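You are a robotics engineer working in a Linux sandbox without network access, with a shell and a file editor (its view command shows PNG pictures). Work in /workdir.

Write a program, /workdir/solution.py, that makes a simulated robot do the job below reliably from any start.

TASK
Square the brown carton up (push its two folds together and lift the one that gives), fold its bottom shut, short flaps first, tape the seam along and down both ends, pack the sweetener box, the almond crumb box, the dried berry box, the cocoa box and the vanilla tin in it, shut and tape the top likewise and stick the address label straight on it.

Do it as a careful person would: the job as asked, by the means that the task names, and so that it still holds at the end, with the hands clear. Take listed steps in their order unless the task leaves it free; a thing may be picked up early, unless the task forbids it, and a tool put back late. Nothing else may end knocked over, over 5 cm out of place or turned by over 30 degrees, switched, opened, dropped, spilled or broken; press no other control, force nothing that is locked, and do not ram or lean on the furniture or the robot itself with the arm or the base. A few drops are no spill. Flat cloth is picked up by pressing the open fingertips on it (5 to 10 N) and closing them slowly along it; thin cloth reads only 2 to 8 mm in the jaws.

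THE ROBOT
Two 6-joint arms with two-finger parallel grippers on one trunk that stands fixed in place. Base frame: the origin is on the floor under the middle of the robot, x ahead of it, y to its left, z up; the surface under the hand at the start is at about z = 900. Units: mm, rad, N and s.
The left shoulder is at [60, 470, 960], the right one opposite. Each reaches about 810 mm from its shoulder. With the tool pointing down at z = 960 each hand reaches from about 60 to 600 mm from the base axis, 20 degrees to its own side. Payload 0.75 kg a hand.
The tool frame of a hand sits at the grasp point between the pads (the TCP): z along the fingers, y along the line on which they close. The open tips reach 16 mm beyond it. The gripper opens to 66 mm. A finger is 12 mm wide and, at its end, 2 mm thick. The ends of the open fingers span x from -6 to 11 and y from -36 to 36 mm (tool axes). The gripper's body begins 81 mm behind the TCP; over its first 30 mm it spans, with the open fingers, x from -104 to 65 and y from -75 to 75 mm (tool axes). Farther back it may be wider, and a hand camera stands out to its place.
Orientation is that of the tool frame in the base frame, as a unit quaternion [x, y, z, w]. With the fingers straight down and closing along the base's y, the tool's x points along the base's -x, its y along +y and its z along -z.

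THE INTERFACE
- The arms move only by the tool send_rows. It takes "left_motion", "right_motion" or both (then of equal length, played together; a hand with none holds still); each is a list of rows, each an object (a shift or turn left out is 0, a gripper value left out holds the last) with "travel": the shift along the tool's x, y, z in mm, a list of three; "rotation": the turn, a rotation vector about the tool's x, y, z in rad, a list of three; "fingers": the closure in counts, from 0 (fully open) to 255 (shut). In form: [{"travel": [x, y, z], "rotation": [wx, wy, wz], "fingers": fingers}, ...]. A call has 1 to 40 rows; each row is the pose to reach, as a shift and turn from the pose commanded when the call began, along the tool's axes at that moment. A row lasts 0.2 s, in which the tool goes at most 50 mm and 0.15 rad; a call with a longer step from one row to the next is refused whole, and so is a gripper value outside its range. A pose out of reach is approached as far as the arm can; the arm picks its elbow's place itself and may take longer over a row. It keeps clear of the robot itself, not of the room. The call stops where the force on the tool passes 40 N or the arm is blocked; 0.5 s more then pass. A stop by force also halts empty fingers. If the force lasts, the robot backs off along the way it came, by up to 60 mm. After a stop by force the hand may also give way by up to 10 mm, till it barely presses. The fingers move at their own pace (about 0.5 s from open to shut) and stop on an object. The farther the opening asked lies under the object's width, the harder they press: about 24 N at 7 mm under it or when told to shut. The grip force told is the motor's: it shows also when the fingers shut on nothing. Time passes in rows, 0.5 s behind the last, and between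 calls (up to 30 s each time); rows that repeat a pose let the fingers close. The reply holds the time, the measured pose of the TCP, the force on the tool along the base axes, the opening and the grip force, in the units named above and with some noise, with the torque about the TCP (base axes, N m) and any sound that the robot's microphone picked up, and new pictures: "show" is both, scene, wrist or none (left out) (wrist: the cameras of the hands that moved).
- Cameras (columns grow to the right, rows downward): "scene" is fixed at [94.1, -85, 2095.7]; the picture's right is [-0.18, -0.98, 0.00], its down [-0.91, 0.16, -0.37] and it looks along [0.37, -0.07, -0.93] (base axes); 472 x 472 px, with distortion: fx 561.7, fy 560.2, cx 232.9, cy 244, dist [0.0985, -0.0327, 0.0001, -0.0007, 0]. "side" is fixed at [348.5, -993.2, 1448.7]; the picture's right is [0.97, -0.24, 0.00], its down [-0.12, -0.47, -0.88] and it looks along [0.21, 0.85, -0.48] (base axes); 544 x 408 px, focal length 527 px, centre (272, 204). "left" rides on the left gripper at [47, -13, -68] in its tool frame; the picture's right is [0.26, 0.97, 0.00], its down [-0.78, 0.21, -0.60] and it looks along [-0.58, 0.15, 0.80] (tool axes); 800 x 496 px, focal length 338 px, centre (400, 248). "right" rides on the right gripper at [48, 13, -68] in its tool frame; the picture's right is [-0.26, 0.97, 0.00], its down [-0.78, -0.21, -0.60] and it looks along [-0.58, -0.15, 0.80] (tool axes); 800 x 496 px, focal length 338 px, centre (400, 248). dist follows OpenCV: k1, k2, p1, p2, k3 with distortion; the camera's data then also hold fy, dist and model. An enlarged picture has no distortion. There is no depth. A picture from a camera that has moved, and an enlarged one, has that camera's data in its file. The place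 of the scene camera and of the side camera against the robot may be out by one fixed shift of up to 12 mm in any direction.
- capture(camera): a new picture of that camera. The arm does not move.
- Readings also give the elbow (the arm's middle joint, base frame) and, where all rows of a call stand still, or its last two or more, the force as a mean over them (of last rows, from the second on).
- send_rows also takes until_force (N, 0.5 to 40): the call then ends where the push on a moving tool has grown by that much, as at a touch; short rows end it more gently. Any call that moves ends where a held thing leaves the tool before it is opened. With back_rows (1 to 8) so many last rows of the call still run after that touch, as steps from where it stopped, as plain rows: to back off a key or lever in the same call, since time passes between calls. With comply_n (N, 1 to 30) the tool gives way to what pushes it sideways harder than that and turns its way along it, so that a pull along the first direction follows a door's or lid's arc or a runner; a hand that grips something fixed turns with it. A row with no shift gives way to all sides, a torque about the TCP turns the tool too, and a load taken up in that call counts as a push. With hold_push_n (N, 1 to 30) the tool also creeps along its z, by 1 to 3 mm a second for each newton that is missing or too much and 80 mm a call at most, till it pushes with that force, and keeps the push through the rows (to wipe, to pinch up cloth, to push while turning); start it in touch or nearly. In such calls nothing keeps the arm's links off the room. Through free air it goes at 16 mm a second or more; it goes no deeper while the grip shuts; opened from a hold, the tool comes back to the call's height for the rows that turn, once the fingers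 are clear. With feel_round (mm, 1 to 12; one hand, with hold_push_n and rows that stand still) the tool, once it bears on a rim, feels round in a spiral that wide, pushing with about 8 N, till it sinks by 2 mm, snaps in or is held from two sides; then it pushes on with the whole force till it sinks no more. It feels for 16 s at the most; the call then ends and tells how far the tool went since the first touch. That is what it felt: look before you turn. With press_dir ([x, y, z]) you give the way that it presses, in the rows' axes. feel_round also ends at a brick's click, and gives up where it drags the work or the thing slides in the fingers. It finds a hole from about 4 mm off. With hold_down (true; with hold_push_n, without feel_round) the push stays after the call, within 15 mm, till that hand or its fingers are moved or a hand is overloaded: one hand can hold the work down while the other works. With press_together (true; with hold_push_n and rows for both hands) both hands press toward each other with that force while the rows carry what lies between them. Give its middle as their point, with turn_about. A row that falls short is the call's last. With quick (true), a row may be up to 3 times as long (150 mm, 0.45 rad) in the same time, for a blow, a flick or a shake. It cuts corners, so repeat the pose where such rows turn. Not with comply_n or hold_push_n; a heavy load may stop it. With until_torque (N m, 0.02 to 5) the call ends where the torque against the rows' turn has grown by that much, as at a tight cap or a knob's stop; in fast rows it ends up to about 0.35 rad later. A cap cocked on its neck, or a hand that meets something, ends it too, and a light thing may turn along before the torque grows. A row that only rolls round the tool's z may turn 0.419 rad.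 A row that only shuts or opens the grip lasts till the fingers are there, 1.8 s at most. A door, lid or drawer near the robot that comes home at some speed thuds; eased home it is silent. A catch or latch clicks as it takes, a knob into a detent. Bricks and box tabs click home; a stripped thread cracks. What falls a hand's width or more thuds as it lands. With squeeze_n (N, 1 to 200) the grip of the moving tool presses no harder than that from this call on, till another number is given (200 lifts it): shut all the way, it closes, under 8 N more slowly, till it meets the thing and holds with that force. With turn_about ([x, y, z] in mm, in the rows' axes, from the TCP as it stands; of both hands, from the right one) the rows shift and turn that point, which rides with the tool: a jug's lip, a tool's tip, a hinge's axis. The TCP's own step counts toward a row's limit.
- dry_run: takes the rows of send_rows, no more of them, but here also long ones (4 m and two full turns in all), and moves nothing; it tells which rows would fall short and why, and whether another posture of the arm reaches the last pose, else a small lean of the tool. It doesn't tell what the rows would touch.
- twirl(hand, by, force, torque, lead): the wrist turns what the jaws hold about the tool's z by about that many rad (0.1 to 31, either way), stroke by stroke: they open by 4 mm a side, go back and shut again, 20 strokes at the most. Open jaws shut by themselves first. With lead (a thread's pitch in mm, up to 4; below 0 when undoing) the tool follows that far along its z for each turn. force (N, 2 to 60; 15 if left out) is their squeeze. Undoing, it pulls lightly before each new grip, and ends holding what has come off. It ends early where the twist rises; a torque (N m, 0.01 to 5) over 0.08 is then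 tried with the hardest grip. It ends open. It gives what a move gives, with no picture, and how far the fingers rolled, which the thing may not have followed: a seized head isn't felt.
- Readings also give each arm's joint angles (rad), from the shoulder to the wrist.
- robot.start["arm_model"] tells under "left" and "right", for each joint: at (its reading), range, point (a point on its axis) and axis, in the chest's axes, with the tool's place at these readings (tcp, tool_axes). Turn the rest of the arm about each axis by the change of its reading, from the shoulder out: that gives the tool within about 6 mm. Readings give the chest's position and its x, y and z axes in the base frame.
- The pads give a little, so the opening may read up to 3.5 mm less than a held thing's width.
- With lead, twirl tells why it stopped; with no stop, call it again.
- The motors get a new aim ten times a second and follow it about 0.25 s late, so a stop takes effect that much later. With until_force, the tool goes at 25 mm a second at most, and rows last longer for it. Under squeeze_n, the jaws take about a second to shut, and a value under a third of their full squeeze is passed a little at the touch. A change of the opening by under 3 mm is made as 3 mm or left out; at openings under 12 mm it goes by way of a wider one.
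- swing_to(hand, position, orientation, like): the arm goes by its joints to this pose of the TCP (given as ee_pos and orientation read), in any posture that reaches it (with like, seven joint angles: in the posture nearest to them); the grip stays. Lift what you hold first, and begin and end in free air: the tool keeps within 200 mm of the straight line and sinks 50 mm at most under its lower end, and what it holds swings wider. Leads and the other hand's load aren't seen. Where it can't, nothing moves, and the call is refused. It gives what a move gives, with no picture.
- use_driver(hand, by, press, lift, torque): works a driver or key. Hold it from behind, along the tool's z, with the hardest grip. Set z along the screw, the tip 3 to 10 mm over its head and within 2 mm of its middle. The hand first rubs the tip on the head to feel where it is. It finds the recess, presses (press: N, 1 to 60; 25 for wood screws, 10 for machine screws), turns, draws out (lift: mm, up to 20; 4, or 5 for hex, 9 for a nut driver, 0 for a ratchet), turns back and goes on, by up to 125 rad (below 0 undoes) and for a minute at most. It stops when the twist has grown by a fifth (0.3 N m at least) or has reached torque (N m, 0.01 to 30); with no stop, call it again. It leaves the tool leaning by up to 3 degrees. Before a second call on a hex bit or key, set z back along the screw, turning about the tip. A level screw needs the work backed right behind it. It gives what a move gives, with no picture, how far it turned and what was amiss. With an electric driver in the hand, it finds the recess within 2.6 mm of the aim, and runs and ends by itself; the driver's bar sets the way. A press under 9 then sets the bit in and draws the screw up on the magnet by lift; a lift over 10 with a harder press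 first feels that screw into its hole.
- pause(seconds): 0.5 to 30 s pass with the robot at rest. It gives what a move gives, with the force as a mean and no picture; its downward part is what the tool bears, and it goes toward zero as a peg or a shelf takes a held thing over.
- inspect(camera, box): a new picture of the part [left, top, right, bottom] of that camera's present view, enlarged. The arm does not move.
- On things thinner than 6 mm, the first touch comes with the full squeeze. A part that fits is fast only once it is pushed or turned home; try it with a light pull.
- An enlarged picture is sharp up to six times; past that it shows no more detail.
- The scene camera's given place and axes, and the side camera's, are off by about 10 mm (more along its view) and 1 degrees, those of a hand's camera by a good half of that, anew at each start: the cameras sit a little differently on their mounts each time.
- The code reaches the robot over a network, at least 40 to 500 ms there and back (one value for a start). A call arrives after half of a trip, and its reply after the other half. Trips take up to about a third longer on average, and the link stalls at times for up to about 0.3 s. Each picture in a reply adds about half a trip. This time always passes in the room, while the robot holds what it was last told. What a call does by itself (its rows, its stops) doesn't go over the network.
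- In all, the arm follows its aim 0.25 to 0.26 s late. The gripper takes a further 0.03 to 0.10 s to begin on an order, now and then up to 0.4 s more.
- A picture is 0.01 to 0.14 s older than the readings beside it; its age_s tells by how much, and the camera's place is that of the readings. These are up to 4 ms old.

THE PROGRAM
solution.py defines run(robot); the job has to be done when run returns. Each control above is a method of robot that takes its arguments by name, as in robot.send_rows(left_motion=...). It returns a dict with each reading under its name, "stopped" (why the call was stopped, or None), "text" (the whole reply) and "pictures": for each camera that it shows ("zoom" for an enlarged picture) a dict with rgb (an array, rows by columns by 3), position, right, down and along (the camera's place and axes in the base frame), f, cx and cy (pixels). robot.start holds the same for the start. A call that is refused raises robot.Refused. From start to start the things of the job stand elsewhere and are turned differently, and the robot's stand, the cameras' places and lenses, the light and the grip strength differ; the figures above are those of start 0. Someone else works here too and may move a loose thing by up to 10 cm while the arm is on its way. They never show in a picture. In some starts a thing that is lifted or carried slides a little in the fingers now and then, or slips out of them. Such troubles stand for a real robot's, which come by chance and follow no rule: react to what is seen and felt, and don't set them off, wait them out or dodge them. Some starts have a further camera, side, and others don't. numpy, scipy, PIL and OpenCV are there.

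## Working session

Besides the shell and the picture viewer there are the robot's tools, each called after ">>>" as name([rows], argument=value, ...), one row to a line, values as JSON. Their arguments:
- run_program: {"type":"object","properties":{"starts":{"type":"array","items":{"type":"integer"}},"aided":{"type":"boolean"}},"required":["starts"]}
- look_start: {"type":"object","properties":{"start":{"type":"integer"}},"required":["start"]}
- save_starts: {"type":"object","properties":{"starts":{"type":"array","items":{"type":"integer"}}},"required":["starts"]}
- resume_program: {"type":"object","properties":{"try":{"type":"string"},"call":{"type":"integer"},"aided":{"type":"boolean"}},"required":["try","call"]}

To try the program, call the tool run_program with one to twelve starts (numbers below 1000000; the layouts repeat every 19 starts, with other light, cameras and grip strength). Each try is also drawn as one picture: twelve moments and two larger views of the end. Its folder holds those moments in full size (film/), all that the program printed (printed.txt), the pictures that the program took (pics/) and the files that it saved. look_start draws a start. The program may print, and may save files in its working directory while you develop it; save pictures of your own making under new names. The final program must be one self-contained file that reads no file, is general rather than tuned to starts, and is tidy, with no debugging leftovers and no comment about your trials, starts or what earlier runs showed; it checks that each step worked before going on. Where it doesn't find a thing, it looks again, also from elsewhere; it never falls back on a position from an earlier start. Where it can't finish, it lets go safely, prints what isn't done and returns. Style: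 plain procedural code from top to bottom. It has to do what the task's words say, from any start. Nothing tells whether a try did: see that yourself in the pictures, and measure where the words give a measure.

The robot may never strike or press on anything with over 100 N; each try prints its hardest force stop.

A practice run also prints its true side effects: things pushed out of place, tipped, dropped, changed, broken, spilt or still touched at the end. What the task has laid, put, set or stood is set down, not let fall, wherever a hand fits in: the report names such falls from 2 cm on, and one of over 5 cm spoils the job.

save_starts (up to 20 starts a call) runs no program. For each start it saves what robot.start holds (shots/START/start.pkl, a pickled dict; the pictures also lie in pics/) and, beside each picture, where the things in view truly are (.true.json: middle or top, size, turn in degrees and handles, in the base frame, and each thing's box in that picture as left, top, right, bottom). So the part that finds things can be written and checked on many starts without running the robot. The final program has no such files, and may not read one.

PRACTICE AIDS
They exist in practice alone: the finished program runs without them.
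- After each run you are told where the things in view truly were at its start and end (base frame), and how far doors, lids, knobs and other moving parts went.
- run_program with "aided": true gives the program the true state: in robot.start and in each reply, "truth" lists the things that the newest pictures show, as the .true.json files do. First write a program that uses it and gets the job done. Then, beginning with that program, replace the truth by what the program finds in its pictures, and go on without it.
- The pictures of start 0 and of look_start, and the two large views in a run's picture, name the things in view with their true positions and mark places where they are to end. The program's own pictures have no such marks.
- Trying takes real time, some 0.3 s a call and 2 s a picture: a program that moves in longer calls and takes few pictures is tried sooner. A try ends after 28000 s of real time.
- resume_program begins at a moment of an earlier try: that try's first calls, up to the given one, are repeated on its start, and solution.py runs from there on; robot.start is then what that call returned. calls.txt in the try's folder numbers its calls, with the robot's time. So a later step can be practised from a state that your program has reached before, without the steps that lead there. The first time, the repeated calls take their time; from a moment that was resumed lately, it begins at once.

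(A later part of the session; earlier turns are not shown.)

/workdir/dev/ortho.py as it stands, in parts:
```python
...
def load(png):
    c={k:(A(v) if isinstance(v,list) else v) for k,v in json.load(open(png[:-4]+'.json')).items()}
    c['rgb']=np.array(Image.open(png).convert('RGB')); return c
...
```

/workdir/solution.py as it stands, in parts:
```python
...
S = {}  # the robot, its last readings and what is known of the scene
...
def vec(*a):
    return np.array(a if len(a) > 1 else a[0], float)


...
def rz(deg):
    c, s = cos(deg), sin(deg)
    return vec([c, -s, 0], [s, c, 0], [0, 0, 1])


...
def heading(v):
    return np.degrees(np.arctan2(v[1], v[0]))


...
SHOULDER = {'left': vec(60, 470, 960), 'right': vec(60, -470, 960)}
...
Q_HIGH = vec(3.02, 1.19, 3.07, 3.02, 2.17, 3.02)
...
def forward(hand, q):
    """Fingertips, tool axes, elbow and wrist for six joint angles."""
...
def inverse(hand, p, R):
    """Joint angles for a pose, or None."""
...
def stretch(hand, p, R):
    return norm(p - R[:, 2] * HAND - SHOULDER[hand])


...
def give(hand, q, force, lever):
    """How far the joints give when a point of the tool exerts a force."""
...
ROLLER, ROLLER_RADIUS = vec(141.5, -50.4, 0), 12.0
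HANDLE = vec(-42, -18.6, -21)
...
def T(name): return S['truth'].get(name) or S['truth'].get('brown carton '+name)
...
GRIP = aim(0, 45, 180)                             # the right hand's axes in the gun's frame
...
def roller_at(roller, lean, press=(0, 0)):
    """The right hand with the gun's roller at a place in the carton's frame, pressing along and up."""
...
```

```bash
cd /workdir; for s in 0 1 6 10 15; do echo == $s; grep -E " (arc|sprung|leaning|over|stood|far|shut|held|gable) |carton \[|FAILED|STOP 1[2-6]. .*force" runs/064_start$s/log.txt | grep -v "held thing" | cut -c1-150 ; done
```

```text
== 0
64 arc r [ 399. -193. 1062.] lag [ 3.1 -5.9  0.6] rot 0.9 F [-2 -7 -1] w 2.6
    66 sprung C[ 465 -229  926] y-91 t13 Bb=-16 Bw=147 Lw=33 Rw=33
    69 leaning C[ 509 -248 1027] y-84 t62 Bb=-11 Bw=148 Lw=32 Rw=32
71 over r [ 419. -128.  986.] lag [0.7 4.1 8.6] rot 1.9 F [-2 -2  6] w 4.2
75 stood r [ 407. -126. 1116.] lag [-0.7 -0.5  8.9] rot 1.5 F [ 7  8 12] w 2.6
    carton [ 389.5 -213.5] psi 39.7 shear -0.7
    carton [ 431.  -180.5] psi 38.3 shear -0.7
    carton [ 431.  -180.5] psi 38.3 shear -0.7
    carton [ 439.5 -179. ] psi 43.3 shear -1.9
    carton [ 427.5 -189. ] psi 40.6 shear 0.3
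    carton [ 431.5 -194. ] psi 40.6 shear 0.8
    carton [ 424.5 -181. ] psi 43.7 shear -2.2
152 far l [ 435.  -91. 1088.] lag [43.3 28.1 16.2] rot 4.6 F [ 4 11 15] w 0.0
154 shut l [ 391. -116. 1046.] lag [ -0.1   3.  -26. ] rot 4.1 F [0 0 2] w 0.0
156 held l [ 391. -119. 1047.] lag [ -0.4   0.6 -24.4] rot 3.2 F [ 1 -3  0] w 0.0
    157 gable C[ 371 -281 1021] y-31 t90 Bb=13 Bw=93 Fb=41 Lb=92 Lw=87 Rb=90
    carton [ 412. -219.] psi 59.6 shear -3.1
FAILED taped the tape gun slipped
== 1
49 arc r [ 342. -249. 1071.] lag [ 3.5 -3.8  2.6] rot 1.6 F [-1 -6  0] w 3.2
    51 sprung C[ 421 -272  934] y-93 t13 Bb=-20 Bw=152 Ft=2 Lw=28
    54 leaning C[ 465 -280  993] y-75 t57 Bb=-16 Bw=154 Ft=2 Lw=26
56 over r [ 368. -177.  988.] lag [ 0.3  4.3 11. ] rot 2.5 F [ 0 -2  8] w 6.7
60 stood r [ 403. -146. 1123.] lag [-0.1 -3.7 16.5] rot 2.4 F [ 5  5 17] w 2.6
    carton [ 370.  -220.5] psi 35.6 shear -3.5
    carton [ 370.  -220.5] psi 35.6 shear -3.5
    carton [ 373. -219.] psi 36.7 shear -3.2
    carton [ 369. -225.] psi 38.2 shear -1.9
    carton [ 373.  -231.5] psi 37.1 shear -2.3
    carton [ 365. -222.] psi 34.3 shear -2.5
128 far l [ 358. -149. 1080.] lag [15.9  9.4  8.9] rot 1.5 F [-1  7  5] w 0.0
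130 shut l [ 340. -157. 1062.] lag [-2.   1.2 -9.8] rot 2.5 F [ 1 -2  4] w 0.0
132 held l [ 341. -159. 1064.] lag [-0.6 -0.3 -7.7] rot 1.4 F [ 4 -9  1] w 0.0
    133 gable C[ 350 -249 1021] y-64 t90 Bb=51 Bw=93 Fb=2 Lb=92 Lt=2 Lw=87 Rb=90
    carton [ 418. -219.] psi 26.6 shear -2.8
FAILED taped the tape gun slipped
== 6
63 arc r [ 342.  -75. 1059.] lag [ 4.  -3.9 -0.5] rot 0.8 F [ 0 -8 -2] w 3.1
    65 sprung C[ 415 -126  930] y-98 t13 Bb=-14 Bw=148 Lw=32 Rw=32
    68 leaning C[ 465 -110 1067] y-100 t56 Bb=-9 Bw=143 Lw=37 Rw=37
70 over r [ 374.   20. 1012.] lag [ 5.6  2.  35.2] rot 4.0 F [ 0 -3 14] w 11.2
    72 leaning C[ 437 -161 1074] y-109 t55 Bb=4 Bw=127 Lw=53 Rw=53
74 over r [364.  26. 991.] lag [-3.7  7.6 14.3] rot 2.3 F [0 0 5] w 4.1
78 stood r [ 375.  -95. 1127.] lag [-3.7 -1.  19.6] rot 2.9 F [ 4  7 18] w 2.5
    carton [ 377.5 -200.5] psi 36.6 shear -2.6
    carton [ 398.5 -180.5] psi 37.4 shear -6.1
    carton [ 398.5 -180.5] psi 37.4 shear -6.1
    carton [ 418.5 -194.5] psi 42.0 shear -7.3
    carton [ 396.5 -173.5] psi 44.2 shear -0.3
  STOP 126 stopped in row 3 (right hand): the force on the tool passed its limit at 40 N (the readings are from after the stop); the commanded pose is
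  STOP 127 stopped in row 18 (right hand): the force on the tool passed its limit at 40 N (the readings are from after the stop); the commanded pose i
  STOP 128 stopped in row 6 (right hand): the force on the tool passed its limit at 40 N (the readings are from after the stop); the commanded pose is
  STOP 129 stopped in row 7 (right hand): the force on the tool passed its limit at 40 N (the readings are from after the stop); the commanded pose is
FAILED long the arm was stopped
== 10
52 arc r [ 350. -142. 1067.] lag [ 3.  -2.7  1.7] rot 1.2 F [ 0 -7 -3] w 3.4
    54 sprung C[ 422 -176  936] y-95 t14 Bb=-20 Bw=151 Lw=29 Rw=29
    57 leaning C[ 455 -202 1000] y-82 t55 Bb=-13 Bw=149 Lw=31 Rw=31
59 over r [367. -77. 992.] lag [-1.4  5.  14.6] rot 2.9 F [-1 -3  8] w 6.2
64 stood r [ 379.  -96. 1111.] lag [ 0.4 -1.2  8.9] rot 1.3 F [ 8 10 13] w 2.4
    carton [ 351.5 -178. ] psi 40.6 shear -4.6
    carton [ 382.5 -174. ] psi 39.5 shear -4.1
    carton [ 382.5 -174. ] psi 39.5 shear -4.1
    carton [ 382. -171.] psi 41.6 shear -3.2
    carton [ 379. -177.] psi 41.2 shear -2.8
    carton [ 382. -182.] psi 40.1 shear -1.7
    carton [ 373.5 -173.5] psi 39.3 shear -2.5
145 far l [ 384.  -88. 1086.] lag [40.4 23.8 14.7] rot 4.3 F [ 3 10 16] w 0.0
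147 shut l [ 344. -107. 1043.] lag [  0.2   4.5 -28.8] rot 4.4 F [1 0 2] w 0.0
149 held l [ 344. -110. 1047.] lag [ -0.2   1.5 -24.4] rot 3.1 F [ 1 -3  0] w 0.0
    150 gable C[ 331 -277 1021] y-28 t90 Bb=12 Bw=93 Fb=39 Lb=89 Lw=87 Rb=91
    carton [ 368. -213.] psi 62.0 shear -2.0
FAILED taped the tape gun slipped
== 15
63 arc r [ 345. -246. 1059.] lag [ 2.5 -3.4 -0.1] rot 1.0 F [ 0 -6 -3] w 2.4
    65 sprung C[ 415 -291  930] y-93 t13 Bb=-15 Bw=150 Lw=30 Rw=30
    68 leaning C[ 461 -300 1039] y-89 t65 Bb=-11 Bw=149 Lw=31 Rw=31
70 over r [ 368. -178.  985.] lag [-0.2  3.6  8.3] rot 2.0 F [-1 -3  6] w 3.4
74 stood r [ 402. -143. 1116.] lag [-0.5 -0.6  9.1] rot 1.2 F [ 7  7 12] w 2.4
    carton [ 395.  -238.5] psi 40.3 shear 0.6
    carton [ 395.  -238.5] psi 40.3 shear 0.6
    carton [ 404.5 -241. ] psi 45.6 shear -1.4
    carton [ 407.  -253.5] psi 48.2 shear 0.3
    carton [ 416.5 -265.5] psi 46.9 shear -0.8
    carton [ 408.5 -254.5] psi 48.0 shear -0.9
139 far l [ 399. -179. 1093.] lag [25.4 16.5 21. ] rot 2.6 F [0 6 8] w 0.0
141 shut l [ 399. -179. 1090.] lag [24.9 16.6 18.3] rot 2.5 F [ 3  2 11] w 0.0
143 held l [ 388. -186. 1093.] lag [14.1  9.6 21.3] rot 2.0 F [1 4 4] w 0.0
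    144 gable C[ 363 -311 1021] y-39 t90 Bb=41 Bw=93 Fb=53 Ft=2 Lb=91 Lw=87 Rb=92
    carton [ 412.5 -256. ] psi 50.5 shear -2.5
FAILED taped the tape did not stick
```

```bash
cd /workdir; sed -n '/CKPT long/,$p' runs/064_start15/log.txt | cut -c1-150; sed -n '/CKPT stand/,$p' runs/064_start6/log.txt | cut -c1-150
```

```text
CKPT long 146 t 340.2
158 gun r [ 426. -670.  907.] lag [-1.1 -1.4 -1. ] rot 0.3 F [ 2 -2  0] w 22.2
     red tape gun [468.0, -642.0, 929.0] 0.0 0 [[375.0, -659.0, 929.0]]
159 lifted r [ 424. -671. 1058.] lag [-2.8 -2.9  1.5] rot 0.5 F [ 1  0 -9] w 21.9
     red tape gun [466.0, -646.0, 1075.0] 1.0 4 [[373.0, -665.0, 1081.0]]
    carton [ 412.5 -256. ] psi 50.5 shear -2.5
163 hover r [ 602. -433. 1185.] lag [ 1.   1.4 15.6] rot 2.0 F [-6  2 -5] w 21.8
       true roller [   2.9 -150.5  108.5] read [   3.9 -146.3  123.8]
171 seam l [ 362. -206. 1082.] lag [3.6 5.3 7.9] rot 0.9 F [ 1 -3 12] w 31.8
    171  C[ 360 -314 1021] y-39 t90 Bb=90 Bw=93 Fb=86 Lb=91 Lw=87 Rb=92
CKPT hoverbottom 171 t 386.0
   roll [  -2.9 -120.5  123. ] 30 lag [-4.7  9.8 -0.3] w 22.1
       true roller [ -11.9 -124.1   99.4] read [  -7.7 -110.7  122.7]
    174  C[ 361 -314 1021] y-39 t90 Bb=90 Bw=93 Fb=86 Lb=91 Lw=87 Rb=92
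   roll [  -2.9 -112.6  123. ] 30 lag [-4.1 10.8  0.3] w 22.6
       true roller [ -14.3 -125.1   95.2] read [  -7.  -101.9  123.3]
    175  C[ 361 -314 1021] y-39 t90 Bb=90 Bw=93 Fb=86 Lb=91 Lw=87 Rb=92
   roll [  -2.9 -104.   137. ] 28 lag [-4.4  7.6 -1.7] w 22.9
       true roller [ -19.5 -125.2  105.8] read [ -7.3 -96.4 135.3]
    176  C[ 360 -314 1021] y-40 t90 Bb=90 Bw=93 Fb=86 Lb=91 Lw=87 Rb=92
   roll [ -2.9 -98.  151. ] 24 lag [-4.6  8.2 -2. ] w 23.0
       true roller [ -24.8 -121.4  123. ] read [ -7.6 -89.7 149. ]
    177  C[ 357 -314 1021] y-41 t90 Bb=90 Bw=92 Fb=86 Lb=91 Lw=88 Rb=92
   roll [ -2.9 -91.4 161. ] 20 lag [-4.8  9.5 -2.1] w 23.0
       true roller [ -32.  -116.8  137. ] read [ -7.7 -81.9 158.9]
    178  C[ 348 -313 1021] y-44 t90 Bb=90 Bw=92 Fb=86 Lb=91 Lw=88 Rb=92
   corner [ -2.9 -83.8 166. ] lag [-6.2  5.3 -2.5]
       true roller [ -33.6 -115.   140.9] read [ -9.2 -78.5 163.5]
   corner [ -2.9 -83.8 171. ] lag [-9.7  9.9  1.3]
       true roller [ -36.7 -110.6  150. ] read [-12.6 -73.9 172.3]
   roll [ -2.9 -69.9 172.3] 20 lag [ -9.2  -6.6 -12.9] w 22.7
       true roller [ -39.1 -111.3  140.1] read [-12.2 -76.4 159.4]
    182  C[ 336 -310 1021] y-48 t90 Bb=90 Bw=92 Fb=85 Lb=91 Lw=88 Rb=92
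   roll [ -2.9 -48.9 162. ] 12 lag [-12.2 -24.8 -15.8] w 22.6
       true roller [ -45.  -109.2  135.3] read [-15.2 -73.7 146.2]
    183  C[ 335 -310 1021] y-48 t90 Bb=90 Bw=92 Fb=85 Lb=91 Lw=88 Rb=92
   roll [ -2.9 -27.9 149.4] 4 lag [-16.7 -30.7 -12.9] w 23.7
       true roller [ -56.  -104.   134.4] read [-19.6 -58.6 136.5]
    184  C[ 323 -306 1021] y-52 t90 Bb=90 Bw=92 Fb=84 Lb=91 Lw=88 Rb=92
   roll [ -2.9  -6.9 139.1] -4 lag [-14.2 -24.3 -11.6] w 24.6
       true roller [-60.3 -87.5 137.7] read [-17.1 -31.2 127.4]
    185  C[ 307 -293 1021] y-55 t90 Bb=90 Bw=88 Fb=83 Lb=91 Lw=92 Rb=92
   roll [ -2.9  14.1 129.8] -12 lag [-14.  -23.2  -9.3] w 24.6
       true roller [-56.6 -65.1 140.2] read [-17.   -9.1 120.4]
    186  C[ 285 -267 1021] y-56 t90 Bb=90 Bw=92 Fb=82 Lb=91 Lw=88 Rb=92 Rw=88
   roll [ -2.9  35.1 122.3] -20 lag [-16.2 -31.7  -8. ] w 26.1
       true roller [-61.3 -58.  152.7] read [-19.1   3.4 114.4]
    187  C[ 280 -266 1021] y-58 t90 Bb=90 Bw=92 Fb=81 Lb=91 Lw=88 Rb=92 Rw=88
FAILED taped the tape did not stick
CKPT stand 94 t 217.3
    carton [ 398.5 -180.5] psi 37.4 shear -6.1
103 bent r [ 356. -101. 1127.] lag [-16.2  14.   27.7] rot 4.5 F [-2  5 21] w 26.6
    103  C[ 352 -234 1021] y-48 t90 Bb=5 Bw=96 Lb=3 Lw=84
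    106 free C[ 357 -237 1021] y-48 t90 Bb=5 Bw=98 Lb=2 Lw=82 Rw=82
    carton [ 418.5 -194.5] psi 42.0 shear -7.3
114 bent r [ 492. -238. 1112.] lag [  4.9 -10.7  13.3] rot 2.2 F [6 2 9] w 17.6
    114  C[ 341 -218 1021] y-48 t90 Bb=5 Bw=90 Rb=3 Rw=90
    117 free C[ 343 -225 1021] y-46 t90 Bb=5 Bw=90 Lw=90 Rw=90
    carton [ 396.5 -173.5] psi 44.2 shear -0.3
    125 ready C[ 341 -227 1021] y-46 t90 Bb=5 Bw=90 Lw=90 Rb=3 Rw=90
  STOP 126 stopped in row 3 (right hand): the force on the tool passed its limit at 40 N (the readings are from after the stop); the commanded pose is
  STOP 127 stopped in row 18 (right hand): the force on the tool passed its limit at 40 N (the readings are from after the stop); the commanded pose i
  STOP 128 stopped in row 6 (right hand): the force on the tool passed its limit at 40 N (the readings are from after the stop); the commanded pose is
  STOP 129 stopped in row 7 (right hand): the force on the tool passed its limit at 40 N (the readings are from after the stop); the commanded pose is
FAILED long the arm was stopped
```

```bash
cd /workdir; cat > /tmp/t.py <<'EOF'
for f in('a_base','b_world','d_steps','e_tape'): exec(open(f'src/{f}.py').read())
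np.set_printoptions(precision=2,suppress=True,linewidth=160)
S['right']={'lever':GRIP.T@(ROLLER-HANDLE)}
Q_LOW=Q_LOW-9;Q_HIGH=Q_HIGH+9
for c in[(435,-180),(385,-230),(385,-170)]:
    c=vec(*c,900); S['carton']=c,rz(heading(c-SHOULDER['right'])); print(c)
    for lid in(171,101):
      for al,z,lean in[(-121,lid-48,30),(-121,lid-48,60),(-121,lid-48,75),(-121,lid-48,90),(-121,lid,75),(-109,lid+12,40),(-109,lid+12,0),(0,lid+12,0),(109,lid+12,0),(109,lid+12,-40),(121,lid,-70),(121,lid-50,-52),(121,lid-50,-70),(121,lid-50,-90),(121,lid-50,-18)]:
        p,R,_,_=roller_at(vec(0,al,z),lean); q=inverse('right',p,R); w=p-R[:,2]*216
        C=np.array([ (forward('right',q+give('right',q,f,S['right']['lever']))[0]+forward('right',q+give('right',q,f,S['right']['lever']))[1]@S['right']['lever']-p-R@S['right']['lever'])@S['carton'][1] for f in S['carton'][1].T])
        if lid==171 or abs(lean)>60: print('  ',lid,al,z,lean,'tip',p.round(),'wrist',w.round(),round(stretch('right',p,R)),q,'C',np.diag(C).round(1))
EOF
python3 /tmp/t.py; grep -n -i "tape\|gun" runs/049*/printed.txt | head -20; tail -22 runs/049*/solution.py
```

```text
[ 435. -180.  900.]
   171 -121 123 30 tip [ 599. -357. 1166.] wrist [ 525. -511. 1298.] 576 [-0.09  0.43  0.83  0.84  1.49 -0.42] C [2.8 5.1 2.5]
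   171 -121 123 60 tip [ 633. -401. 1087.] wrist [ 593. -599. 1164.] 585 [-0.24  0.75  0.73  1.21  1.64 -0.32] C [2.7 3.8 3.1]
   171 -121 123 75 tip [ 639. -410. 1040.] wrist [ 609. -620. 1079.] 581 [-0.27  0.88  0.77  1.38  1.67 -0.29] C [2.7 3.5 3.2]
   171 -121 123 90 tip [ 638. -408.  991.] wrist [ 611. -622.  991.] 572 [-0.27  0.99  0.87  1.53  1.71 -0.29] C [2.7 3.4 3.2]
   171 -121 171 75 tip [ 638. -411. 1090.] wrist [ 605. -622. 1116.] 587 [-0.27  0.86  0.7   1.45  1.69 -0.25] C [2.7 3.5 3.2]
   171 -109 183 40 tip [ 595. -374. 1205.] wrist [ 526. -552. 1305.] 585 [-0.17  0.48  0.72  1.05  1.57 -0.35] C [2.6 4.6 2.7]
   171 -109 183 0 tip [ 535. -280. 1267.] wrist [ 412. -376. 1417.] 585 [ 0.26  0.21  0.73  0.28  1.44 -0.32] C [2.8 5.8 2.4]
   171 0 183 0 tip [ 471. -192. 1266.] wrist [ 350. -286. 1419.] 574 [ 0.57  0.12  0.85  0.07  1.38 -0.08] C [2.8 5.7 2.4]
   171 109 183 0 tip [ 404. -106. 1266.] wrist [ 284. -200. 1419.] 578 [ 0.88  0.15  0.81 -0.16  1.41  0.18] C [2.9 5.7 2.5]
   171 109 183 -40 tip [ 317.  -16. 1245.] wrist [ 128.  -37. 1348.] 586 [ 1.41  0.39  0.72 -1.01  1.57  0.22] C [2.6 5.1 2.4]
   171 121 171 -70 tip [ 269.   49. 1166.] wrist [  56.   66. 1197.] 586 [ 1.58  0.7   0.71 -1.44  1.68  0.2 ] C [2.7 3.9 2.9]
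   171 121 121 -52 tip [ 301.   27. 1159.] wrist [ 107.   29. 1253.] 581 [ 1.48  0.56  0.78 -1.11  1.6   0.26] C [2.7 4.6 2.6]
   171 121 121 -70 tip [ 279.   56. 1114.] wrist [  70.   76. 1166.] 584 [ 1.55  0.75  0.74 -1.33  1.67  0.19] C [2.7 3.9 2.9]
   171 121 121 -90 tip [ 265.   74. 1053.] wrist [  51.  101. 1053.] 579 [ 1.59  0.91  0.8  -1.55  1.71  0.14] C [2.7 3.5 3.2]
   171 121 121 -18 tip [ 361.  -51. 1205.] wrist [ 212. -107. 1351.] 555 [ 1.18  0.18  1.03 -0.59  1.33  0.35] C [2.8 5.9 2.4]
   101 -121 53 75 tip [ 639. -410.  970.] wrist [ 609. -620. 1009.] 571 [-0.27  0.95  0.88  1.36  1.64 -0.47] C [2.6 3.5 3.4]
   101 -121 53 90 tip [ 638. -408.  921.] wrist [ 611. -622.  921.] 572 [-0.27  1.11  0.87  1.51  1.7  -0.41] C [2.6 3.4 3.3]
   101 -121 101 75 tip [ 639. -410. 1018.] wrist [ 609. -620. 1057.] 577 [-0.27  0.9   0.82  1.37  1.66 -0.35] C [2.7 3.5 3.3]
   101 121 101 -70 tip [ 279.   56. 1094.] wrist [  70.   76. 1146.] 577 [ 1.55  0.74  0.81 -1.33  1.65  0.26] C [2.7 3.9 3. ]
   101 121 51 -70 tip [ 279.   56. 1044.] wrist [  70.   76. 1096.] 563 [ 1.55  0.76  0.95 -1.32  1.61  0.4 ] C [2.6 4.  3.1]
   101 121 51 -90 tip [265.  74. 983.] wrist [ 51. 101. 983.] 572 [ 1.59  1.    0.87 -1.53  1.71  0.3 ] C [2.7 3.5 3.2]
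[ 385. -230.  900.]
   171 -121 123 30 tip [ 545. -411. 1166.] wrist [ 467. -563. 1298.] 537 [-0.22  0.22  1.16  0.88  1.5  -0.58] C [2.7 4.4 2.1]
   171 -121 123 60 tip [ 578. -455. 1087.] wrist [ 533. -653. 1164.] 547 [-0.37  0.55  1.09  1.2   1.68 -0.5 ] C [2.6 3.1 2.7]
   171 -121 123 75 tip [ 584. -464. 1040.] wrist [ 549. -673. 1079.] 543 [-0.39  0.7   1.12  1.33  1.74 -0.47] C [2.6 2.7 2.9]
   171 -121 123 90 tip [ 583. -462.  991.] wrist [ 551. -676.  991.] 533 [-0.4   0.82  1.19  1.46  1.79 -0.45] C [2.6 2.6 2.9]
   171 -121 171 75 tip [ 584. -464. 1088.] wrist [ 549. -673. 1127.] 555 [-0.39  0.66  1.02  1.36  1.77 -0.34] C [2.7 2.7 2.8]
   171 -109 183 40 tip [ 551. -420. 1203.] wrist [ 487. -589. 1320.] 571 [-0.27  0.35  0.88  1.    1.68 -0.37] C [2.7 3.8 2.2]
   171 -109 183 0 tip [ 486. -331. 1266.] wrist [ 363. -422. 1419.] 552 [ 0.16 -0.03  1.05  0.34  1.41 -0.41] C [2.8 5.1 2. ]
   171 0 183 0 tip [ 421. -243. 1266.] wrist [ 298. -334. 1419.] 535 [ 0.52 -0.14  1.18  0.08  1.33 -0.1 ] C [2.8 5.  2.1]
   171 109 183 0 tip [ 356. -155. 1266.] wrist [ 233. -246. 1419.] 539 [ 0.91 -0.11  1.14 -0.2   1.35  0.24] C [2.8 5.  2.3]
   171 109 183 -40 tip [ 282.  -55. 1244.] wrist [ 100.  -66. 1361.] 570 [ 1.47  0.25  0.89 -0.99  1.67  0.25] C [2.7 4.2 1.9]
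   171 121 171 -70 tip [ 234.   10. 1164.] wrist [  26.   34. 1216.] 567 [ 1.64  0.55  0.92 -1.34  1.78  0.2 ] C [2.7 3.1 2.5]
   171 121 121 -52 tip [ 256.  -20. 1159.] wrist [  61.  -14. 1253.] 542 [ 1.57  0.35  1.12 -1.12  1.64  0.42] C [2.6 3.9 2.2]
   171 121 121 -70 tip [ 234.   10. 1114.] wrist [  26.   34. 1166.] 546 [ 1.64  0.54  1.09 -1.31  1.73  0.36] C [2.6 3.2 2.6]
   171 121 121 -90 tip [ 221.   27. 1053.] wrist [   7.   60. 1053.] 540 [ 1.67  0.74  1.14 -1.5   1.81  0.31] C [2.7 2.7 2.8]
   171 121 121 -18 tip [ 314.  -99. 1205.] wrist [ 163. -152. 1351.] 514 [ 1.26 -0.04  1.31 -0.65  1.34  0.47] C [2.7 5.2 2. ]
   101 -121 53 75 tip [ 584. -464.  970.] wrist [ 549. -673. 1009.] 532 [-0.39  0.79  1.2   1.31  1.7  -0.64] C [2.5 2.8 3.1]
   101 -121 53 90 tip [ 583. -462.  921.] wrist [ 551. -676.  921.] 534 [-0.4   0.96  1.18  1.43  1.78 -0.59] C [2.5 2.6 3. ]
   101 -121 101 75 tip [ 584. -464. 1018.] wrist [ 549. -673. 1057.] 538 [-0.39  0.72  1.15  1.32  1.73 -0.53] C [2.6 2.7 3. ]
   101 121 101 -70 tip [ 234.   10. 1094.] wrist [  26.   34. 1146.] 539 [ 1.64  0.55  1.15 -1.3   1.72  0.42] C [2.6 3.2 2.6]
   101 121 51 -70 tip [ 234.   10. 1044.] wrist [  26.   34. 1096.] 524 [ 1.64  0.59  1.25 -1.28  1.68  0.56] C [2.5 3.3 2.7]
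   101 121 51 -90 tip [221.  27. 983.] wrist [  7.  60. 983.] 533 [ 1.67  0.84  1.19 -1.46  1.79  0.47] C [2.6 2.7 2.9]
[ 385. -170.  900.]
   171 -121 123 30 tip [ 563. -332. 1166.] wrist [ 503. -492. 1298.] 558 [-0.05  0.32  1.    0.86  1.48 -0.5 ] C [2.7 4.8 2.3]
   171 -121 123 60 tip [ 601. -373. 1087.] wrist [ 579. -574. 1164.] 567 [-0.2   0.65  0.92  1.21  1.65 -0.42] C [2.7 3.5 2.9]
   171 -121 123 75 tip [ 608. -381. 1040.] wrist [ 596. -593. 1079.] 563 [-0.23  0.78  0.96  1.36  1.7  -0.39] C [2.7 3.1 3.1]
   171 -121 123 90 tip [ 607. -380.  991.] wrist [ 598. -595.  991.] 554 [-0.23  0.9   1.03  1.5   1.75 -0.37] C [2.7 3.  3.1]
   171 -121 171 75 tip [ 608. -381. 1088.] wrist [ 596. -593. 1127.] 575 [-0.23  0.76  0.84  1.38  1.73 -0.25] C [2.7 3.1 3. ]
   171 -109 183 40 tip [ 569. -342. 1203.] wrist [ 522. -519. 1318.] 587 [-0.11  0.47  0.7   1.    1.66 -0.29] C [2.7 4.2 2.4]
   171 -109 183 0 tip [ 496. -259. 1266.] wrist [ 384. -363. 1419.] 572 [ 0.32  0.11  0.87  0.3   1.43 -0.35] C [2.8 5.4 2.2]
   171 0 183 0 tip [ 422. -179. 1266.] wrist [ 310. -283. 1419.] 555 [ 0.64 -0.01  1.02  0.07  1.35 -0.09] C [2.8 5.4 2.3]
   171 109 183 0 tip [ 348.  -99. 1266.] wrist [ 236. -203. 1419.] 560 [ 0.99  0.02  0.98 -0.18  1.37  0.21] C [2.9 5.4 2.4]
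   171 109 183 -40 tip [ 261.   -9. 1244.] wrist [  81.  -42. 1359.] 586 [ 1.52  0.37  0.72 -0.98  1.65  0.18] C [2.7 4.6 2.1]
   171 121 171 -70 tip [ 209.   52. 1164.] wrist [  -1.   54. 1216.] 586 [ 1.69  0.67  0.71 -1.35  1.74  0.09] C [2.8 3.5 2.7]
   171 121 121 -52 tip [ 234.   25. 1159.] wrist [  40.   10. 1253.] 563 [ 1.61  0.45  0.96 -1.12  1.61  0.34] C [2.7 4.3 2.4]
   171 121 121 -70 tip [ 209.   52. 1114.] wrist [  -1.   54. 1166.] 566 [ 1.69  0.64  0.93 -1.33  1.69  0.28] C [2.7 3.6 2.8]
   171 121 121 -90 tip [ 194.   68. 1053.] wrist [ -22.   77. 1053.] 560 [ 1.72  0.82  0.98 -1.53  1.75  0.23] C [2.7 3.1 3. ]
   171 121 121 -18 tip [ 300.  -47. 1205.] wrist [ 156. -116. 1351.] 536 [ 1.31  0.07  1.17 -0.62  1.33  0.4 ] C [2.8 5.6 2.2]
   101 -121 53 75 tip [ 608. -381.  970.] wrist [ 596. -593. 1009.] 552 [-0.23  0.86  1.05  1.34  1.67 -0.55] C [2.6 3.2 3.2]
   101 -121 53 90 tip [ 607. -380.  921.] wrist [ 598. -595.  921.] 554 [-0.23  1.03  1.03  1.48  1.74 -0.5 ] C [2.6 3.  3.2]
   101 -121 101 75 tip [ 608. -381. 1018.] wrist [ 596. -593. 1057.] 559 [-0.23  0.8   0.99  1.35  1.69 -0.44] C [2.6 3.1 3.1]
   101 121 101 -70 tip [ 209.   52. 1094.] wrist [  -1.   54. 1146.] 559 [ 1.69  0.64  0.99 -1.32  1.68  0.34] C [2.7 3.6 2.8]
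   101 121 51 -70 tip [ 209.   52. 1044.] wrist [  -1.   54. 1096.] 544 [ 1.69  0.67  1.11 -1.31  1.64  0.48] C [2.6 3.7 2.9]
   101 121 51 -90 tip [194.  68. 983.] wrist [-22.  77. 983.] 553 [ 1.72  0.92  1.04 -1.5   1.75  0.39] C [2.6 3.1 3.1]
3:     gun [463.0, -458.0, 1154.0] 106.0 93 [[467.0, -481.0, 1246.0]]
13:     gun [457.0, -444.0, 1152.0] 102.0 94 [[458.0, -460.0, 1245.0]]
    move(left=[L(70),L(45),L(30,30)],right=[R(70),R(45),R(30,30)],v=12); cart('free')

def jac(h,q):
    p,R=fk(h,q)[:2]; J=np.zeros((6,6))
    for i in range(6):
        d=np.zeros(6); d[i]=1e-5; p2,R2=fk(h,q+d)[:2]; J[:,i]=np.r_[(p2-p)/1000,logr(R2@R.T)]/1e-5
    return J
def tau(h): r=S['r']; print('      tau',h[0],jac(h,joints(h)).T@np.r_[r[h+'_wrist_force'],r[h+'_wrist_torque']])
def run(robot):
    init(robot,STATE)
    P,K=kframe(); H=1070; psi=21
    move(left=by('left',0,0,70)); RL=K@tilt(-90,25,0)
    move(left=[tip(P(0,140,H+20),RL),tip(P(0,125,H-25),RL)],v=15); settle('left'); move(left=tip(P(0,107,H-25),RL),v=5); rep('left')
    move(right=gpose(P(0,-135,H-25),25,psi),v=15); settle('right'); gun(); ckpt('back')
    for l in (-110,-100,-90,-80,-70,-60,-50):
        r=move(right=gpose(P(0,l,H-25),25,psi),left=by('left',K@A(0,-2,0)),v=4,keep=True); rep('right',l); tau('right'); cart()
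        if r.get('heard'): break
    rep('left'); gun(); zoom('side',P(0,-100,H-30),100,'s0')
    for z in (-15,-5):
        move(right=gpose(P(0,l,H+z),25,psi),v=4,keep=True); rep('right',z)
    cart(); zoom('side',P(0,-100,H-30),100,'s1')
```

```bash
cd /workdir; cat runs/046*/printed.txt | cut -c1-170| head -40; sed -n '/^def run/,$p' runs/046*/solution.py; grep -n "def gpose" -A8 runs/046*/solution.py; cat runs/049*/printed.txt | cut -c1-170 | grep -v tau
```

```text
    K [ 378.5 -235.5] 19.2
  SOUND heard rip
201 30 r p [ 384.3 -235.3 1282.1] e [-3.  -3.4  9.3] [ 0.8 -1.2 -0.4] F [ 4.  5. 11.] w 21.7
  SOUND heard rip
202 50 r p [ 380.7 -218.3 1282.3] e [-0.  -5.3  9.5] [ 0.3 -1.4 -0.6] F [-2. -6. -4.] w 21.7
  SOUND heard rip
203 70 r p [ 373.8 -199.3 1282.3] e [-0.3 -5.1  9.5] [ 0.5 -1.3 -0.4] F [-3. -6. -4.] w 21.7
  SOUND heard rip
204 90 r p [ 367.  -181.4 1282. ] e [-0.6 -6.1  9.2] [ 0.4 -1.6 -0.4] F [-2. -7. -3.] w 21.7
205 100 r p [ 364.  -170.6 1282.1] e [-0.3 -4.8  9.3] [ 0.3 -1.4 -0.5] F [-4. -8. -4.] w 21.7
CKPT edge 205
  SOUND heard rip, rip
207 (100, 8, 20) r p [ 384.5 -227.4 1258.9] e [-3.  -1.1  8. ] [ 0.8 -0.8 -0.6] F [4. 4. 9.] w 21.7
208 (100, 8, 35) r p [ 400.6 -265.5 1225.8] e [-1.8 -0.4  5.3] [ 0.7 -0.3 -0.6] F [6. 3. 5.] w 21.7
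209 (115, 10, 35) r p [ 395.  -252.8 1224.6] e [-2.5 -1.9  2.1] [-0.1 -0.5 -0.1] F [-3. -3. -8.] w 21.7
210 (125, 8, 35) r p [ 391.7 -244.3 1224.8] e [-2.5 -2.8  4.3] [-0.3 -0.7  0. ] F [ 1. -1. -0.] w 21.7
  SOUND heard snap
211 (125, 0, 35) r p [ 391.9 -242.3 1220.3] e [-2.3 -0.8  7.8] [ 0.7 -0.4 -0.3] F [6. 1. 6.] w 21.7
212 (125, -8, 35) r p [ 390.7 -242.7 1219.3] e [-3.5 -1.2 14.8] [ 1.5 -1.4 -0.6] F [4. 1. 9.] w 21.8
214 30 r p [ 393.4 -242.1 1239.1] e [-0.8 -0.6 -3.4] [-0.5 -0.1  0.1] F [ -6.  -3. -12.] w 21.7
     C[ 307 -261 1021] y-69 t90 Bb=90.1 Bw=91.8 Fb=90.3 Lb=90.9 Lw=88.2 Rb=90.1 Rw=88.2
215 70 r p [ 394.5 -242.5 1278.5] e [ 0.3 -1.  -4. ] [-0.5 -0.  -0.1] F [ -5.  -4. -12.] w 21.7
     C[ 307 -261 1021] y-69 t90 Bb=90.1 Bw=91.8 Fb=90.3 Lb=90.9 Lw=88.2 Rb=90.1 Rw=88.2
216 120 r p [ 394.1 -240.8 1329.8] e [-0.1  0.7 -2.7] [-0.6 -0.   0.2] F [ -7.  -2. -15.] w 21.7
     C[ 307 -261 1021] y-69 t90 Bb=90.1 Bw=91.8 Fb=90.3 Lb=90.9 Lw=88.2 Rb=90.1 Rw=88.2
217 170 r p [ 396.1 -239.8 1381.5] e [ 1.9  1.7 -1. ] [-0.7  0.2  0.3] F [ -6.  -3. -16.] w 21.7
     C[ 307 -261 1021] y-69 t90 Bb=90.1 Bw=91.8 Fb=90.3 Lb=90.9 Rb=90.1
def run(robot):
    init(robot,STATE)
    P,K=kframe(); H=1070; psi=21
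    move(right=gpose(P(0,80,H+25),0,psi),v=8); move(right=gpose(P(0,30,H+25),0,psi),v=8)
    for l,dz in ((30,8),(50,8),(70,8),(90,8),(100,8)):
        move(right=gpose(P(0,l,H+dz),0,psi),v=5,keep=True); rep('right',l)
    ckpt('edge'); zoom('side',P(0,60,H),100,'s0')
    for l,dz,le in ((100,8,20),(100,8,35),(115,10,35),(125,8,35),(125,0,35),(125,-8,35)):
        move(right=gpose(P(0,l,H+dz),le,psi),v=6,keep=True); rep('right',(l,dz,le))
    zoom('side',P(0,60,H),100,'s1')
    for dz in (30,70,120,170):
        move(right=gpose(P(0,125,H+dz),35,psi),v=15,keep=True); rep('right',dz); cart()
    zoom('side',P(0,60,H+60),150,'s2')

250:def gpose(roller,lean,az=0):
251-    X=Rz(az)@A(0,np.sin(np.radians(lean)),-np.cos(np.radians(lean))); G=frame(Rz(az)@A(-1,0,0),x=X)
252-    R=G@S['rel'][1].T
253-    return A(roller)-R@S['rel'][0],R
254-def takegun(e,tx,tz):
255-    c,G=gframe(); R=G@tilt(0,e,180); P=c+G@A(tx,-18.6,tz)
256-    grip('right',0); swing('right',*tip(P+UP*130,R))
257-    move(right=tip(P+UP*50,R),v=30); settle('right'); move(right=tip(P,R),v=12); rep('right')
258-    grip('right',255); rep('right'); gun('gripped')
    K [ 377.  -235.5] 19.3
227  l p [ 339.1 -120.3 1053.3] e [2.2 0.5 1.5] [-0.4 -0.   0.3] F [-6.  9. -0.] w 65.9
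     gun [463.0, -458.0, 1154.0] 106.0 93 [[467.0, -481.0, 1246.0]]
CKPT back 229
230 -110 r p [ 463.4 -449.6 1208.3] e [  2.9 -11.2  -0.7] [-0.8 -0.  -0.8] F [ 9. -8.  2.] w 21.7
     C[ 308 -268 1022] y-67 t90 Bb=90.3 Bw=91.8 Fb=90.2 Ft=1.4 Lb=90.9 Lt=-0.8 Lw=88.2
  SOUND heard rip
231 -100 r p [ 461.9 -444.7 1207.5] e [  4.7 -15.8  -1.5] [-1.3 -0.5 -1.5] F [11. -8.  1.] w 22.0
     C[ 309 -270 1023] y-67 t90 Bb=90.2 Bw=91.8 Fb=90.2 Ft=1.4 Lb=90.9 Lt=-0.8 Lw=88.2
231  l p [ 340.  -123.2 1053.2] e [1.8 1.4 1.4] [-0.2  0.1  0.3] F [-8. 15. -2.] w 65.9
     gun [457.0, -444.0, 1152.0] 102.0 94 [[458.0, -460.0, 1245.0]]
233 -15 r p [ 460.6 -442.8 1217.6] e [  3.4 -13.9  -1.4] [-1.4 -0.2 -1.2] F [ -6.  -4. -12.] w 22.3
  SOUND heard rip
234 -5 r p [ 460.  -442.8 1227.7] e [  2.8 -13.9  -1.3] [-1.5 -0.2 -1.2] F [ -7.  -4. -12.] w 22.3
     C[ 309 -271 1022] y-67 t90 Bb=90.2 Bw=91.8 Fb=90.1 Lb=90.9 Lt=-0.8 Lw=88.2
```

```bash
cd /workdir; ls runs/046*/ runs/049*/ runs/044*/ | tr '\n' ' '; cat > dev/vshow.py <<'EOF'
import pickle,cv2,sys,numpy as np
from PIL import Image
out,cols,w=sys.argv[1],int(sys.argv[2]),int(sys.argv[3]); ims=[]
for f in sys.argv[4:]:
    im=cv2.imdecode(pickle.load(open(f,'rb'))['pic']['rgb'],1) if f.endswith('pkl') else np.array(Image.open(f).convert('RGB'))
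    s=w/max(im.shape[:2]); im=cv2.resize(im,None,fx=s,fy=s,interpolation=cv2.INTER_AREA); c=np.zeros((w,w,3),np.uint8); c[:im.shape[0],:im.shape[1]]=im[:w,:w]
    cv2.putText(c,'/'.join(f.split('/')[-2:])[4:-4],(3,12),0,.4,(255,255,0)); ims.append(c)
while len(ims)%cols: ims.append(0*ims[0])
Image.fromarray(np.vstack([np.hstack(ims[i:i+cols]) for i in range(0,len(ims),cols)])).save(out)
EOF
python3 dev/vshow.py pics/m.png 4 472 runs/064_start15/v_*gun.pkl runs/064_start15/v_*wrist.pkl runs/064_start15/v_*roller.pkl runs/064_start15/bottom_a.png runs/046*/s*.png | head
```

```text
runs/044_start16/: calls.txt ck_mid.pkl film film.png pics printed.txt s0.png s1.png s2.png solution.py  runs/046_start16/: calls.txt ck_edge.pkl film film.png pics printed.txt s0.png s1.png s2.png solution.py  runs/049_start16/: calls.txt ck_back.pkl film film.png pics printed.txt s0.png s1.png solution.py 
```

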